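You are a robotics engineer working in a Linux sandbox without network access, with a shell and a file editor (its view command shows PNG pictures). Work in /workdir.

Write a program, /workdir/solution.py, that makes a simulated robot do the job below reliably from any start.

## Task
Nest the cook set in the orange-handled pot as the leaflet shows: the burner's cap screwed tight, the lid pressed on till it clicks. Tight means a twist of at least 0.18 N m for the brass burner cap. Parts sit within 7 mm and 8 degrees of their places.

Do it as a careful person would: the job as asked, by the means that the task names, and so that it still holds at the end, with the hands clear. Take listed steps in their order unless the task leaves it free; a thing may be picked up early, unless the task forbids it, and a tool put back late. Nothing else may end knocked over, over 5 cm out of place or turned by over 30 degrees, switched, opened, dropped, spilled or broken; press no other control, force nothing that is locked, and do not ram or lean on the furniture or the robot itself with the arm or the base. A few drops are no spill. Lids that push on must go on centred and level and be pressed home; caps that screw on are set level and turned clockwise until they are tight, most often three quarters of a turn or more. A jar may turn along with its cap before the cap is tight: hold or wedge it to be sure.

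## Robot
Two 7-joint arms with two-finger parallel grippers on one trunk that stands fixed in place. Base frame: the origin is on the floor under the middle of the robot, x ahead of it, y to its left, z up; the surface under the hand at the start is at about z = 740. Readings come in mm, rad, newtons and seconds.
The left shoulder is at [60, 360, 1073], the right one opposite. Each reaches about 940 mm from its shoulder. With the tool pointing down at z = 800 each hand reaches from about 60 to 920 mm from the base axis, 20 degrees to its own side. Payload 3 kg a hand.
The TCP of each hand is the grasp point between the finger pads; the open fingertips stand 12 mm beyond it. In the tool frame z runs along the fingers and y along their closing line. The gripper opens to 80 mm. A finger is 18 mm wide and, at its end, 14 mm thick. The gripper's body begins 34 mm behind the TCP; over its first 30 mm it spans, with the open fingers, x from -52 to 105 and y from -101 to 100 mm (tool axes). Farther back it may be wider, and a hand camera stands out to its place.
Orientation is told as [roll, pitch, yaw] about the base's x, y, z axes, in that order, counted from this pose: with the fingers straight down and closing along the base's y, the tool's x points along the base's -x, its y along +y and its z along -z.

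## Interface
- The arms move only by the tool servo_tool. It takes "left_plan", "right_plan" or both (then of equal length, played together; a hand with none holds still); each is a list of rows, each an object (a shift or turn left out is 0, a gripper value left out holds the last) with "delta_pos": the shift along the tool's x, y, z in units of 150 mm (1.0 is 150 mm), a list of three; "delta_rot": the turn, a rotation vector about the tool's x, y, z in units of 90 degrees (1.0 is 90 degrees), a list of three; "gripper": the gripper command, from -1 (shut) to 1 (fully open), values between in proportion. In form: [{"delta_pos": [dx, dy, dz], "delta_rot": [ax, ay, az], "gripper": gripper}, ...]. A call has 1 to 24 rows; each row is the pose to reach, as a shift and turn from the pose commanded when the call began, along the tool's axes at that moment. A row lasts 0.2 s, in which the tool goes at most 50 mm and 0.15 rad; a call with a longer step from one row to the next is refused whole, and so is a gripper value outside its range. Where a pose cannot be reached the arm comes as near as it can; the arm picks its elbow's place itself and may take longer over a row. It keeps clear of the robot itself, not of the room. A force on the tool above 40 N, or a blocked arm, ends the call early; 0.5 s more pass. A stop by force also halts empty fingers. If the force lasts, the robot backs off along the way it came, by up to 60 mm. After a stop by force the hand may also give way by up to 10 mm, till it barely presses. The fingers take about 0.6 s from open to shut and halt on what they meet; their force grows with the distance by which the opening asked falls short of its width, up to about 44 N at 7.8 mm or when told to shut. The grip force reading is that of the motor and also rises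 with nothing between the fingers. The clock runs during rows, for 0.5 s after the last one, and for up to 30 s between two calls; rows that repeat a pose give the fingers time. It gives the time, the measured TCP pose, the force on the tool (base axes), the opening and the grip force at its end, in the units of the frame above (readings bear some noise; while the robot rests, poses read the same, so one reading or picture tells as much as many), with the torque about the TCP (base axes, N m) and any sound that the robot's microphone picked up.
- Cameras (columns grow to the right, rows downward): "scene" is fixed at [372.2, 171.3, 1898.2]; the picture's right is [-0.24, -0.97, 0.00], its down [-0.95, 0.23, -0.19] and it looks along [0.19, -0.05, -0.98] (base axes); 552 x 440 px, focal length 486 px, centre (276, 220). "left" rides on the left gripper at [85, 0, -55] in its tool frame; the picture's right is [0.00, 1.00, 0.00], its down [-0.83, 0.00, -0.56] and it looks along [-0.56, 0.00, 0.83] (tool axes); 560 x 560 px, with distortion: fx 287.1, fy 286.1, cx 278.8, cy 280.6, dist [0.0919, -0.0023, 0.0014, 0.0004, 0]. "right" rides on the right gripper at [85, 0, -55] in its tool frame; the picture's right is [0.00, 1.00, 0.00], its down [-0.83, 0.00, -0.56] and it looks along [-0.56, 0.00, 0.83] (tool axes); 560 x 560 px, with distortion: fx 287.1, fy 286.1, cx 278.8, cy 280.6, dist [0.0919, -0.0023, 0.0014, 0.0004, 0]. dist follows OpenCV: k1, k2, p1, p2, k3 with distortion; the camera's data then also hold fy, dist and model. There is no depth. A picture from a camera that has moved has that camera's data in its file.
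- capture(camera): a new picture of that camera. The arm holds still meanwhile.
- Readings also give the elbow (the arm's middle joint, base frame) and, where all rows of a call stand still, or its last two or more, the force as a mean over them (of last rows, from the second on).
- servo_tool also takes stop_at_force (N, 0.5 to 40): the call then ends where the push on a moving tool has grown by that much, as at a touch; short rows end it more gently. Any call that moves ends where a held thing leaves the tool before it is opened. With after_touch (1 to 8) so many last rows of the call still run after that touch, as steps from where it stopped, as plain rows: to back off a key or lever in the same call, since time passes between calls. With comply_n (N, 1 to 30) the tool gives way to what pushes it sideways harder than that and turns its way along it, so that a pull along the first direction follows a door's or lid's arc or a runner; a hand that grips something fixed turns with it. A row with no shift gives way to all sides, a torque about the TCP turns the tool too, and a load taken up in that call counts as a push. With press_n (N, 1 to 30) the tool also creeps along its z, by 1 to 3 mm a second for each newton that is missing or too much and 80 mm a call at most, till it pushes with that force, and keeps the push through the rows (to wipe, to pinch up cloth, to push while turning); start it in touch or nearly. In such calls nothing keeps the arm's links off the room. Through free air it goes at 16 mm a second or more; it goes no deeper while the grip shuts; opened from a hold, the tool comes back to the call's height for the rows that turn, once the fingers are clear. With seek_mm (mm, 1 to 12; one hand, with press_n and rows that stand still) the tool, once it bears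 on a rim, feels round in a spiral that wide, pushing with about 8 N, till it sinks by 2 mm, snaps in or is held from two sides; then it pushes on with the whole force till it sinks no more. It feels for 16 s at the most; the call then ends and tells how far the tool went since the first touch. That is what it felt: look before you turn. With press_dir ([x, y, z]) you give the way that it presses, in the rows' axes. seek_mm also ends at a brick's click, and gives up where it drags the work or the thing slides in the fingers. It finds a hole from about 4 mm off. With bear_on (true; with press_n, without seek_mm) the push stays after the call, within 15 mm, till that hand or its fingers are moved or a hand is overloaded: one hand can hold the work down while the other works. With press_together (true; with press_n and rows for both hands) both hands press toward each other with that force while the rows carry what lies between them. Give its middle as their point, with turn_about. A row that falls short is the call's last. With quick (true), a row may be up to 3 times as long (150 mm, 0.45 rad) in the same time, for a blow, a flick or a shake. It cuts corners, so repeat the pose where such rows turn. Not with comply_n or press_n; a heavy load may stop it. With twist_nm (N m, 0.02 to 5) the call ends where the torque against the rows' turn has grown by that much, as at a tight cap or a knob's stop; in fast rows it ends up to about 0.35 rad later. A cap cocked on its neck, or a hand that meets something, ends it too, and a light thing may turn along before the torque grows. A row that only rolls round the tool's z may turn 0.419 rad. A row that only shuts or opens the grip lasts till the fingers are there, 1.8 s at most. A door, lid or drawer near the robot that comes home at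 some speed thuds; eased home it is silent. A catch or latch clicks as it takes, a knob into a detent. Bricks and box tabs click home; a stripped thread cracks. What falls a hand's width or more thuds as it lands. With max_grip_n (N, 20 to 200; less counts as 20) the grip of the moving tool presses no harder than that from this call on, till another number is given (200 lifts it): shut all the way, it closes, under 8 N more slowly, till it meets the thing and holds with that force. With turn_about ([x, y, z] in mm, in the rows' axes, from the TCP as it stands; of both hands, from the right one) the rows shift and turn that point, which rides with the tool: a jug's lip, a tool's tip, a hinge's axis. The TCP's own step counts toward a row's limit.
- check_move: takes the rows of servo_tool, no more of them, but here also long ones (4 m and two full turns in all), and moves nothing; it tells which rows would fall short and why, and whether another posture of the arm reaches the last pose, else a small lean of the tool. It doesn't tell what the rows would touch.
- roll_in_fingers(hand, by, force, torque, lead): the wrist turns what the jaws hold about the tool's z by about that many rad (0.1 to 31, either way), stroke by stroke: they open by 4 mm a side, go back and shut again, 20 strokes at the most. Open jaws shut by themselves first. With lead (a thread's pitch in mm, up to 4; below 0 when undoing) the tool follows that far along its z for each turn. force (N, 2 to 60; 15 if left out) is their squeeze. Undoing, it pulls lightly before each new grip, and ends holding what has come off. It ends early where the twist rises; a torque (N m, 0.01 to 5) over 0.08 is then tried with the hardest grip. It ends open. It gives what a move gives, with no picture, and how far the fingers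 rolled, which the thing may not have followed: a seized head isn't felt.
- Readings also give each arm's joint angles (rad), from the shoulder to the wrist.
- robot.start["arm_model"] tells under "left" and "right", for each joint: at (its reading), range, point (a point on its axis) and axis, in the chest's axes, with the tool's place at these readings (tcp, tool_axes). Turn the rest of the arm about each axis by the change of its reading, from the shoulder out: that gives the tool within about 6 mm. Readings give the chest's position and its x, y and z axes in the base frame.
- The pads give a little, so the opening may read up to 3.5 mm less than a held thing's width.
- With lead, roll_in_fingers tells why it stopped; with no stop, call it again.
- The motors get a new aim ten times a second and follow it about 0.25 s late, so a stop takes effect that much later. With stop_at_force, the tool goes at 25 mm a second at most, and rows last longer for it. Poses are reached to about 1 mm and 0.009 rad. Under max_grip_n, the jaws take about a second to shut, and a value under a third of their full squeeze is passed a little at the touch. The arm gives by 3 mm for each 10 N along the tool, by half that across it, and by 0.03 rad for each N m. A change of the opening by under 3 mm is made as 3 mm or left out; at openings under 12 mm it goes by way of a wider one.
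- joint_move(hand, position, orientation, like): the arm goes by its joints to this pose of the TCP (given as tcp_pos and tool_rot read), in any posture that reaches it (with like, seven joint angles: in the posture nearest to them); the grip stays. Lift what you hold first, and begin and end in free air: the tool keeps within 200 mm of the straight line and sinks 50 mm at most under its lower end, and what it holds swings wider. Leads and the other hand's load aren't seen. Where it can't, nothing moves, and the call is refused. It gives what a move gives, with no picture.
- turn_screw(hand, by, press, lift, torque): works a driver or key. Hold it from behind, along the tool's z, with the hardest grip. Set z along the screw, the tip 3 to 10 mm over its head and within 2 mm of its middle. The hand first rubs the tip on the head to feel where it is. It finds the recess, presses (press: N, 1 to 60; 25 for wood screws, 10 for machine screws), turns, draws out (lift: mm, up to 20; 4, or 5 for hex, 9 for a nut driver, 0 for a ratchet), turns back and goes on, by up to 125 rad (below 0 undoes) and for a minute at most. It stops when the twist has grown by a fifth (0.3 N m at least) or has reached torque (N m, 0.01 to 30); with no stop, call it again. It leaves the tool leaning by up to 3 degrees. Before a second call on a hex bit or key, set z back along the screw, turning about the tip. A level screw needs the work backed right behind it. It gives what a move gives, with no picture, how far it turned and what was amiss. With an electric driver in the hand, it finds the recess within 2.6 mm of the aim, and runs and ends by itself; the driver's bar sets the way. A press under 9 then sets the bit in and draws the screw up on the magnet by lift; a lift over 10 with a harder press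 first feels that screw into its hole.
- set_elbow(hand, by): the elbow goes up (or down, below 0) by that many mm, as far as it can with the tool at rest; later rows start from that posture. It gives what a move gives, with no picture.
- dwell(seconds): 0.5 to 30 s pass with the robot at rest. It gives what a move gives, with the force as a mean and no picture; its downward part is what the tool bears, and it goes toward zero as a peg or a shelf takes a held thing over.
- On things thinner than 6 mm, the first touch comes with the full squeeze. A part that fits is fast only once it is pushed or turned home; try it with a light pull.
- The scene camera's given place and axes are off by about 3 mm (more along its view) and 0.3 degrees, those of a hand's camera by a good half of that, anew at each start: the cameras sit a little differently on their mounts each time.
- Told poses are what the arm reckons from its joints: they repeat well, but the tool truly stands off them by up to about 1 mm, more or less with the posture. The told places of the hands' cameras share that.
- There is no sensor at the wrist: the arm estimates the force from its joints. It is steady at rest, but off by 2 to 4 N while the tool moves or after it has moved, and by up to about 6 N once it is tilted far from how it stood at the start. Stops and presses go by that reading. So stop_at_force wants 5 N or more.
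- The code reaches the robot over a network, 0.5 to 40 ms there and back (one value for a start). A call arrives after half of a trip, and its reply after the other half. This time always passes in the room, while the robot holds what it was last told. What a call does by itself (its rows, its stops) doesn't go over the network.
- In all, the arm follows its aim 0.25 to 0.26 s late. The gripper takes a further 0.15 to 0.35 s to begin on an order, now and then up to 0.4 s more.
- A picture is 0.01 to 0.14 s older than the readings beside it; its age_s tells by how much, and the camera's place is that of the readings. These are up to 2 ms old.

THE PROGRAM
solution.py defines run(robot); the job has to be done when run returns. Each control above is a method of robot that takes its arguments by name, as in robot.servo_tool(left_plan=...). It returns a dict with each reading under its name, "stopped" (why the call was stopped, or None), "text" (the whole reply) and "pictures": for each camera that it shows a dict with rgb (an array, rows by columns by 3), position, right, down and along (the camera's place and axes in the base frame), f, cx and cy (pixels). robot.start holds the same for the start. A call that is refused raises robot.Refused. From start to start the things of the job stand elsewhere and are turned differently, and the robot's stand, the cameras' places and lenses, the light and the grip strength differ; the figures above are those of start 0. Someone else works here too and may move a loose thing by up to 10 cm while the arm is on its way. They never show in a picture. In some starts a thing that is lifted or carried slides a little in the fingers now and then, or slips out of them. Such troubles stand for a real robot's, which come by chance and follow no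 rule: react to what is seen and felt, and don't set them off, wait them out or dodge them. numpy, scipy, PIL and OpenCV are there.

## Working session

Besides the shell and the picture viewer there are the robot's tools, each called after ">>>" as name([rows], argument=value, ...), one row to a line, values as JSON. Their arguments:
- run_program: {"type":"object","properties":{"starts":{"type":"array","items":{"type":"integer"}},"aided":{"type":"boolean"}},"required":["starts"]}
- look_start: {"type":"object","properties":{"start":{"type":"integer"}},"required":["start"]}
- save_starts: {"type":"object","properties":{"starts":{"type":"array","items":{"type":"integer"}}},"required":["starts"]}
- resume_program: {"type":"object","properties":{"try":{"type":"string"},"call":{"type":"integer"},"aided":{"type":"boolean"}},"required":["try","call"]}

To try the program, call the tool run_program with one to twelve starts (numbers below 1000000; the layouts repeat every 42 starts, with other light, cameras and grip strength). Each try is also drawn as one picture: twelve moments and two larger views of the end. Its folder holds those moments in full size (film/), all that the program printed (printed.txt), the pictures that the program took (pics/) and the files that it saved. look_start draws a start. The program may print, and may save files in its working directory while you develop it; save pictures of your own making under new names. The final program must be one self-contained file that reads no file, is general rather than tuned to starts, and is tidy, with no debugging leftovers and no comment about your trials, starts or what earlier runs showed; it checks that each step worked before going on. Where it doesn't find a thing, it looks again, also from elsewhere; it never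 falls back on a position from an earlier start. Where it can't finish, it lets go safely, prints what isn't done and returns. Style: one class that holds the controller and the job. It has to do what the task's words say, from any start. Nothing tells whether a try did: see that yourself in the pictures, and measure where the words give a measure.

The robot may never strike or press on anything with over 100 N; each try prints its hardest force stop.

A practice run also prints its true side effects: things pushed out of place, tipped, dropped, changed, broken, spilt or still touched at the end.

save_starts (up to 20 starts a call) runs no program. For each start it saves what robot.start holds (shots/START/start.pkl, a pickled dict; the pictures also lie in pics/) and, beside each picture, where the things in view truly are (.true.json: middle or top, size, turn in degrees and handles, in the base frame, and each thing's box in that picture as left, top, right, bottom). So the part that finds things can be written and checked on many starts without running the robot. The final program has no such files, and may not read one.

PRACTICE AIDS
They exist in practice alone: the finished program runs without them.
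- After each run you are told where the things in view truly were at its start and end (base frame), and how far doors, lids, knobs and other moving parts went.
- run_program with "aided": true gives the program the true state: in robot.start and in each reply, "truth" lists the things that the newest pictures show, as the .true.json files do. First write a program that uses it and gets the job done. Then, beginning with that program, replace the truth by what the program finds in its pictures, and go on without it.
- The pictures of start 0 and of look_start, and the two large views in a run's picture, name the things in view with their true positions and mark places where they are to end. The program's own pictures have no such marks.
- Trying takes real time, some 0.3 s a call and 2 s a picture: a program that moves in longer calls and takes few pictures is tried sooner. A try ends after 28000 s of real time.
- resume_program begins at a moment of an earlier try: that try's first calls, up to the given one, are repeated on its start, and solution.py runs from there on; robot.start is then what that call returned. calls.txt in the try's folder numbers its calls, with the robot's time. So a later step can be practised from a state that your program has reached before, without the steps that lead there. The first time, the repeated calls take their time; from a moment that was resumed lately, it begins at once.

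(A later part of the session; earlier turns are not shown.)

```bash
cd /workdir; sed -n 256,296p solution.py; sed -n 448,484p solution.py; sed -n 1016,1046p solution.py; sed -n 1238,1405p solution.py; ls runs/049_start183/pics | head -80
```

```text
            if abs(missing) > 2.5:
                self.bear_down(hand, missing)

    def safe_height(self, *attitudes):
        """The height of the TCP at which the hand and its load, turned in any of these ways, pass over everything."""
        highest = max([BOARD_Z + PARTS["pot"].height + 15] + [extent(*item)[1] for item in self.where.items()])
        lowest = [-TIP - 4] + [(HAND @ axes[2]).min() for axes in attitudes]
        if self.held:
            _, name, grip, _ = self.held
            lowest += [extent(name, Pose(axes @ grip.foot, axes @ grip.axis))[0] for axes in attitudes]
        return highest + 12 - min(lowest)

    def rise(self, hand, *attitudes):
        """Goes straight up to where the hand can move about and turn in these ways; gives that height."""
        position, axes = self.tool(hand)
        height = self.safe_height(axes, *attitudes)
        if position[2] < height - 2:
            self.move(hand, np.append(position[:2], height), axes, 20.0)
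        return height

    def park(self, hand):
        if np.linalg.norm(self.tool(hand)[0] - PARK[hand]) > 10:
            self.rise(hand)
            self.untangle(hand)
            self.move(hand, PARK[hand], attitude(0.0))

    def untangle(self, hand, limit=0.9):
        """Brings the elbow of an arm that carries nothing back up, when it has wound itself toward a joint's end."""
        if abs(self.state[hand + "_joint angles"][2]) > limit and not (self.held and self.held.hand == hand):
            position, axes = self.tool(hand)
            self.play(hand, self.line(hand, np.append(position[:2], PARK[hand][2]), axes, 35.0, True))
            self.state.update(self.robot.joint_move(
                hand=hand, position=PARK[hand].tolist(), orientation=[0.0, 0.0, 0.0], like=POSTURE))

    def travel(self, hand, position, axes):
        """Clears the other hand away and goes over everything to this pose, or to right above it."""
        self.park(OTHER[hand])
        self.untangle(hand)
        height = self.rise(hand, *(turned for _, turned in self.line(hand, position, axes, 100.0, False)))
        self.move(hand, np.append(position[:2], max(position[2], height)), axes)

        return best

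    def hindrance(self, pot, margin=0.0):
        """How much the pot, standing so or nearer by a margin, would keep the hand from one of the small parts."""
        kept, gone, worst = self.where, ["inner pot", "green bowl", "orange bowl"], 0.0
        for name in ("burner", "cap", "ring"):
            toward = kept[name].foot - pot.foot
            if np.linalg.norm(toward) < 230:
                self.where = {**kept, "pot": Pose(pot.foot + margin * unit(toward), pot.axis)}
                worst = max(worst, self.plan_grip(name, gone)[2] - max(self.plan_grip(name, gone + ["pot"])[2], 1.6))
        self.where = kept
        return worst

    def plan_spot(self, origin):
        """A level, free spot near the origin for the held part, in easy reach, and the yaw for it."""
        hand, name, held, _ = self.held
        radius = PARTS[name].radius
        spots = plane((580, 0), (230, 420), 8.0, BOARD_Z).reshape(-1, 3)
        margin = self.board_margin(spots)
        spots[margin < 0, 2] = TABLE_Z
        usable = (margin > 30) | (margin < -radius - 15)
        for other, pose in self.where.items():
            room = 55 if other == "pot" and radius < 40 else 22
            usable &= np.linalg.norm((spots - pose.foot)[:, :2], axis=1) > radius + PARTS[other].radius + room
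        pot = self.where["pot"].foot if name != "pot" else np.zeros(3)
        reach = [np.linalg.norm((spots - shoulder)[:, :2], axis=1) < 760 for shoulder in SHOULDER.values()
                 if np.linalg.norm((pot - shoulder)[:2]) < 790]
        usable &= np.all(reach, axis=0) if name == "pot" else np.any(reach, axis=0)
        cost = np.linalg.norm((spots - origin)[:, :2], axis=1) + 60 * (margin < 0)
        while usable.any():
            spot = Pose(spots[usable][cost[usable].argmin()], UP)
            hazard, yaw = self.plan_carry(hand, name, held, spot)
            if hazard < 0.6 and not (name == "pot" and self.hindrance(spot, 8.0) > 0.55):
                return spot, yaw
            usable &= np.linalg.norm(spots - spot.foot, axis=1) > 22
        raise RuntimeError(f"there is no free spot for the {name}")

    def loosen(self, hand):
        self.fingers(hand, np.clip(self.state[hand + "_finger_gap"] + 6.5, 13.0, WIDE))

    def pick(self, name):
        """Takes a part and lifts it; tells whether it can go straight to its place."""
        for _ in range(5):
            (hand, *way), direct, _ = self.plan_grip(name)
            position, axes, _, _ = self.grip_on(name, self.where[name], *way)
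            self.tried.append(position + 30 * axes[:, 0])
            self.opening[hand] = WIDE
            self.travel(hand, position - 110 * axes[:, 2], axes)
            far = self.glimpse(hand, name)
            if far and self.locate(far, name) > 20:
                continue
            position, axes, _, _ = self.grip_on(name, self.where[name], *way)
            self.move(hand, position - 60 * axes[:, 2], axes)
            near = self.glimpse(hand, name)
            if near and self.score(near, name, self.where[name], self.neighbours(name)) < 0.2:
                self.locate(near, name)
                continue
            if near:
                self.locate(far + near, name)
            grip = self.grip_on(name, self.where[name], *way)
            if self.grasp(hand, grip, self.clearance(name)):
                self.held = Load(hand, name, self.in_tool(self.where.pop(name), *self.tool(hand)), grip.width)
                self.under_way, self.tried = name, []
                self.rise(hand)
                return direct
            self.back_off(hand, 50.0)
        raise RuntimeError(f"the {name} could not be gripped")


    # ------------------------------------------------------------------- the job

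    def hand_at_pot(self):
        """The hand that is over the pot already, else the one that reaches it best."""
        pot = self.where["pot"].foot
        return min(SIDE, key=lambda hand: np.linalg.norm(pot - SHOULDER[hand])
                   - 300 * (np.linalg.norm((pot - self.tool(hand)[0])[:2]) < 100))

    def ready_pot(self):
        """Sees to it that the pot stands flat and firm, in reach of both arms."""
        for attempt in range(3):
            self.look_into_pot(self.hand_at_pot())
            pot = self.where["pot"]
            reach = max(np.linalg.norm((pot.foot - shoulder)[:2]) for shoulder in SHOULDER.values())
            firm = tilt_of(pot) < 0.01 and not -80 < self.board_margin(pot.foot) < 17
            if firm and reach < 785 and (attempt or self.hindrance(pot) < 0.6):
                return
            self.pick("pot")
            self.set_down()
        raise RuntimeError("the pot does not stand firm")

    def lies_in_place(self, name):
        """Whether a part is in its place already, as it may be after a mishap."""
        if name == "lid":
            return "press the lid home" not in self.undone
        if name in ("cap", "ring") or not self.over_pot(name):
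            return False
        pose = self.where[name]
        if name == "burner" and abs(pose.axis[2]) > 0.97 and 6 < np.linalg.norm(self.off_axis(name)) < 35:
            self.drag(self.hand_at_pot(), name)
        near = np.linalg.norm(self.where[name].foot - self.place_of(name).foot) < 14
        return near and self.seated(self.hand_at_pot(), name)

    def nest(self, name):
        """Brings a part to its place, by way of a handier spot where it cannot be gripped straight."""
        if not self.lies_in_place(name):
            for _ in range(3):
                if self.pick(name):
                    break
                self.set_down()
            else:
                raise RuntimeError(f"the {name} cannot be brought into reach")
            self.put_in(name)
            if not self.seated(self.hand_at_pot(), name):
                raise RuntimeError(f"the {name} does not sit in its place")
        self.nested.append(name)

    def stray(self, shown):
        """The outermost part that has drifted and by what offset, or None.

        Once the windshield is in, the fingers reach only the green bowl, which takes all that is in it along.
        """
        offsets = {name: self.off_axis(name) for name in shown}
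        if "windshield" not in shown:
            return next(((name, offset) for name, offset in offsets.items()
                         if np.linalg.norm(offset) > (3.5 if PARTS[name].radius > 60 else 2.3)), None)
        del offsets["inner pot"]
        ends = max(product(offsets.values(), repeat=2), key=lambda pair: np.linalg.norm(pair[0] - pair[1]))
        middle = np.mean(ends, axis=0)
        worth_it = np.linalg.norm(list(offsets.values()), axis=1).max() > 4.8 and np.linalg.norm(middle) > 1.8
        return ("green bowl", middle) if worth_it else None

    def true_up(self):
        """Measures what shows of the nest, and centres what has drifted while it can still be reached."""
        hand = self.hand_at_pot()
        shown = [name for name in self.nested[1:] if PARTS[name].wall]
        shown += [name for name in self.nested if not PARTS[name].wall][-1:]
        for attempt in range(6):
            self.confirm(self.look_into_pot(hand), shown)
            stray = self.stray(shown)
            if not stray or attempt == 5:
                return
            (self.nudge if PARTS[stray[0]].wall else self.slide)(hand, *stray)

    def run_cap_down(self, hand):
        """Turns the cap till its top is felt to be low enough and to sink no more; the fingertips stay on it."""
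        self.true_up()
        while self.turned < THREAD:
            self.screw_stroke(hand)
        before = np.inf
        for _ in range(5):
            self.true_up()
            height = self.touch_top(hand, "cap", self.mid_yaw(hand, self.where["pot"].foot) + 1.8, 32.0)
            if height < 2.5 and before - height < 0.8:
                return
            before = height
            self.back_off(hand, 22.0)
            self.screw_stroke(hand)
        raise RuntimeError("the cap does not run down its thread")

    def tighten_cap(self):
        """Twists the cap home with the fingertips pressed on its top, which also holds the burner, and tests it."""
        hand = self.hand_at_pot()
        self.run_cap_down(hand)
        self.press(hand, 28.0)
        self.twist(hand, 0.8, 0.0)
        tight = any(self.resists(hand) for _ in range(6))
        self.press(hand, 0.0)
        self.back_off(hand, 22.0)
        if not tight:
            raise RuntimeError("the cap does not feel tight")
        self.undone.remove("tighten the cap")

    def persist(self, step, *arguments):
        """Does a step, putting things in order and looking round anew after each mishap."""
        for attempt in range(5):
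            try:
                if attempt:
                    self.let_go()
                    self.survey()
                return step(*arguments)
            except (RuntimeError, self.robot.Refused) as error:
                trouble = error
                print("Trouble:", trouble)
        raise RuntimeError(trouble)

    def let_go(self):
        """Puts down what is held, on a free spot or else on what is under it, and lifts both hands clear."""
        try:
            if self.held:
                self.set_down()
        except RuntimeError:
            if self.held:
                position, axes = self.tool(self.held.hand)
                self.feel(self.held.hand, np.append(position[:2], TABLE_Z), axes, 5.0)
                self.release(self.load_pose())
        for hand in SIDE:
            self.rise(hand)
            self.opening[hand] = WIDE

    def withdraw(self):
        self.let_go()
        for hand in SIDE:
            self.park(hand)

    def fill(self):
        """Nests the parts that are still out, in the order of the leaflet."""
        for name in list(PARTS)[len(self.nested):]:
            self.persist(self.nest, name)
            if name == "cap":
                self.persist(self.tighten_cap)
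            if name != "lid":
                self.persist(self.true_up)

    def work(self):
        try:
            self.persist(self.survey)
            self.persist(self.ready_pot)
            for hand in SIDE:
                self.persist(self.calibrate, hand)
            self.fill()
        except (RuntimeError, self.robot.Refused) as trouble:
            print("Giving up:", trouble)
        for _ in range(3):
            try:
                self.withdraw()
                break
            except (RuntimeError, self.robot.Refused) as trouble:
                print("Trouble:", trouble)
        undone = self.undone + [f"nest the {name}" for name in PARTS if name not in self.nested]
        undone += [f"centre the {name}" for name in self.nested if name in self.where
                   and np.linalg.norm(self.off_axis(name)) > 7]
        print("Not done: " + ", ".join(undone) if undone else "The set is nested, the cap tight and the lid home.")


def run(robot):
    CookSet(robot).work()
000_left.json
000_left.png
000_right.json
000_right.png
000_scene.json
000_scene.png
004_left.json
004_left.png
006_left.json
006_left.png
009_left.json
009_left.png
011_left.json
011_left.png
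015_right.json
015_right.png
017_right.json
017_right.png
020_right.json
020_right.png
022_right.json
022_right.png
026_left.json
026_left.png
029_left.json
029_left.png
031_left.json
031_left.png
037_left.json
037_left.png
048_left.json
048_left.png
051_left.json
051_left.png
053_left.json
053_left.png
056_left.json
056_left.png
058_left.json
058_left.png
061_left.json
061_left.png
063_left.json
063_left.png
066_left.json
066_left.png
068_left.json
068_left.png
071_left.json
071_left.png
073_left.json
073_left.png
075_left.json
075_left.png
078_left.json
078_left.png
081_right.json
081_right.png
083_right.json
083_right.png
086_right.json
086_right.png
088_right.json
088_right.png
092_left.json
092_left.png
094_left.json
094_left.png
097_left.json
097_left.png
099_left.json
099_left.png
104_right.json
104_right.png
112_left.json
112_left.png
115_left.json
115_left.png
117_left.json
117_left.png
```

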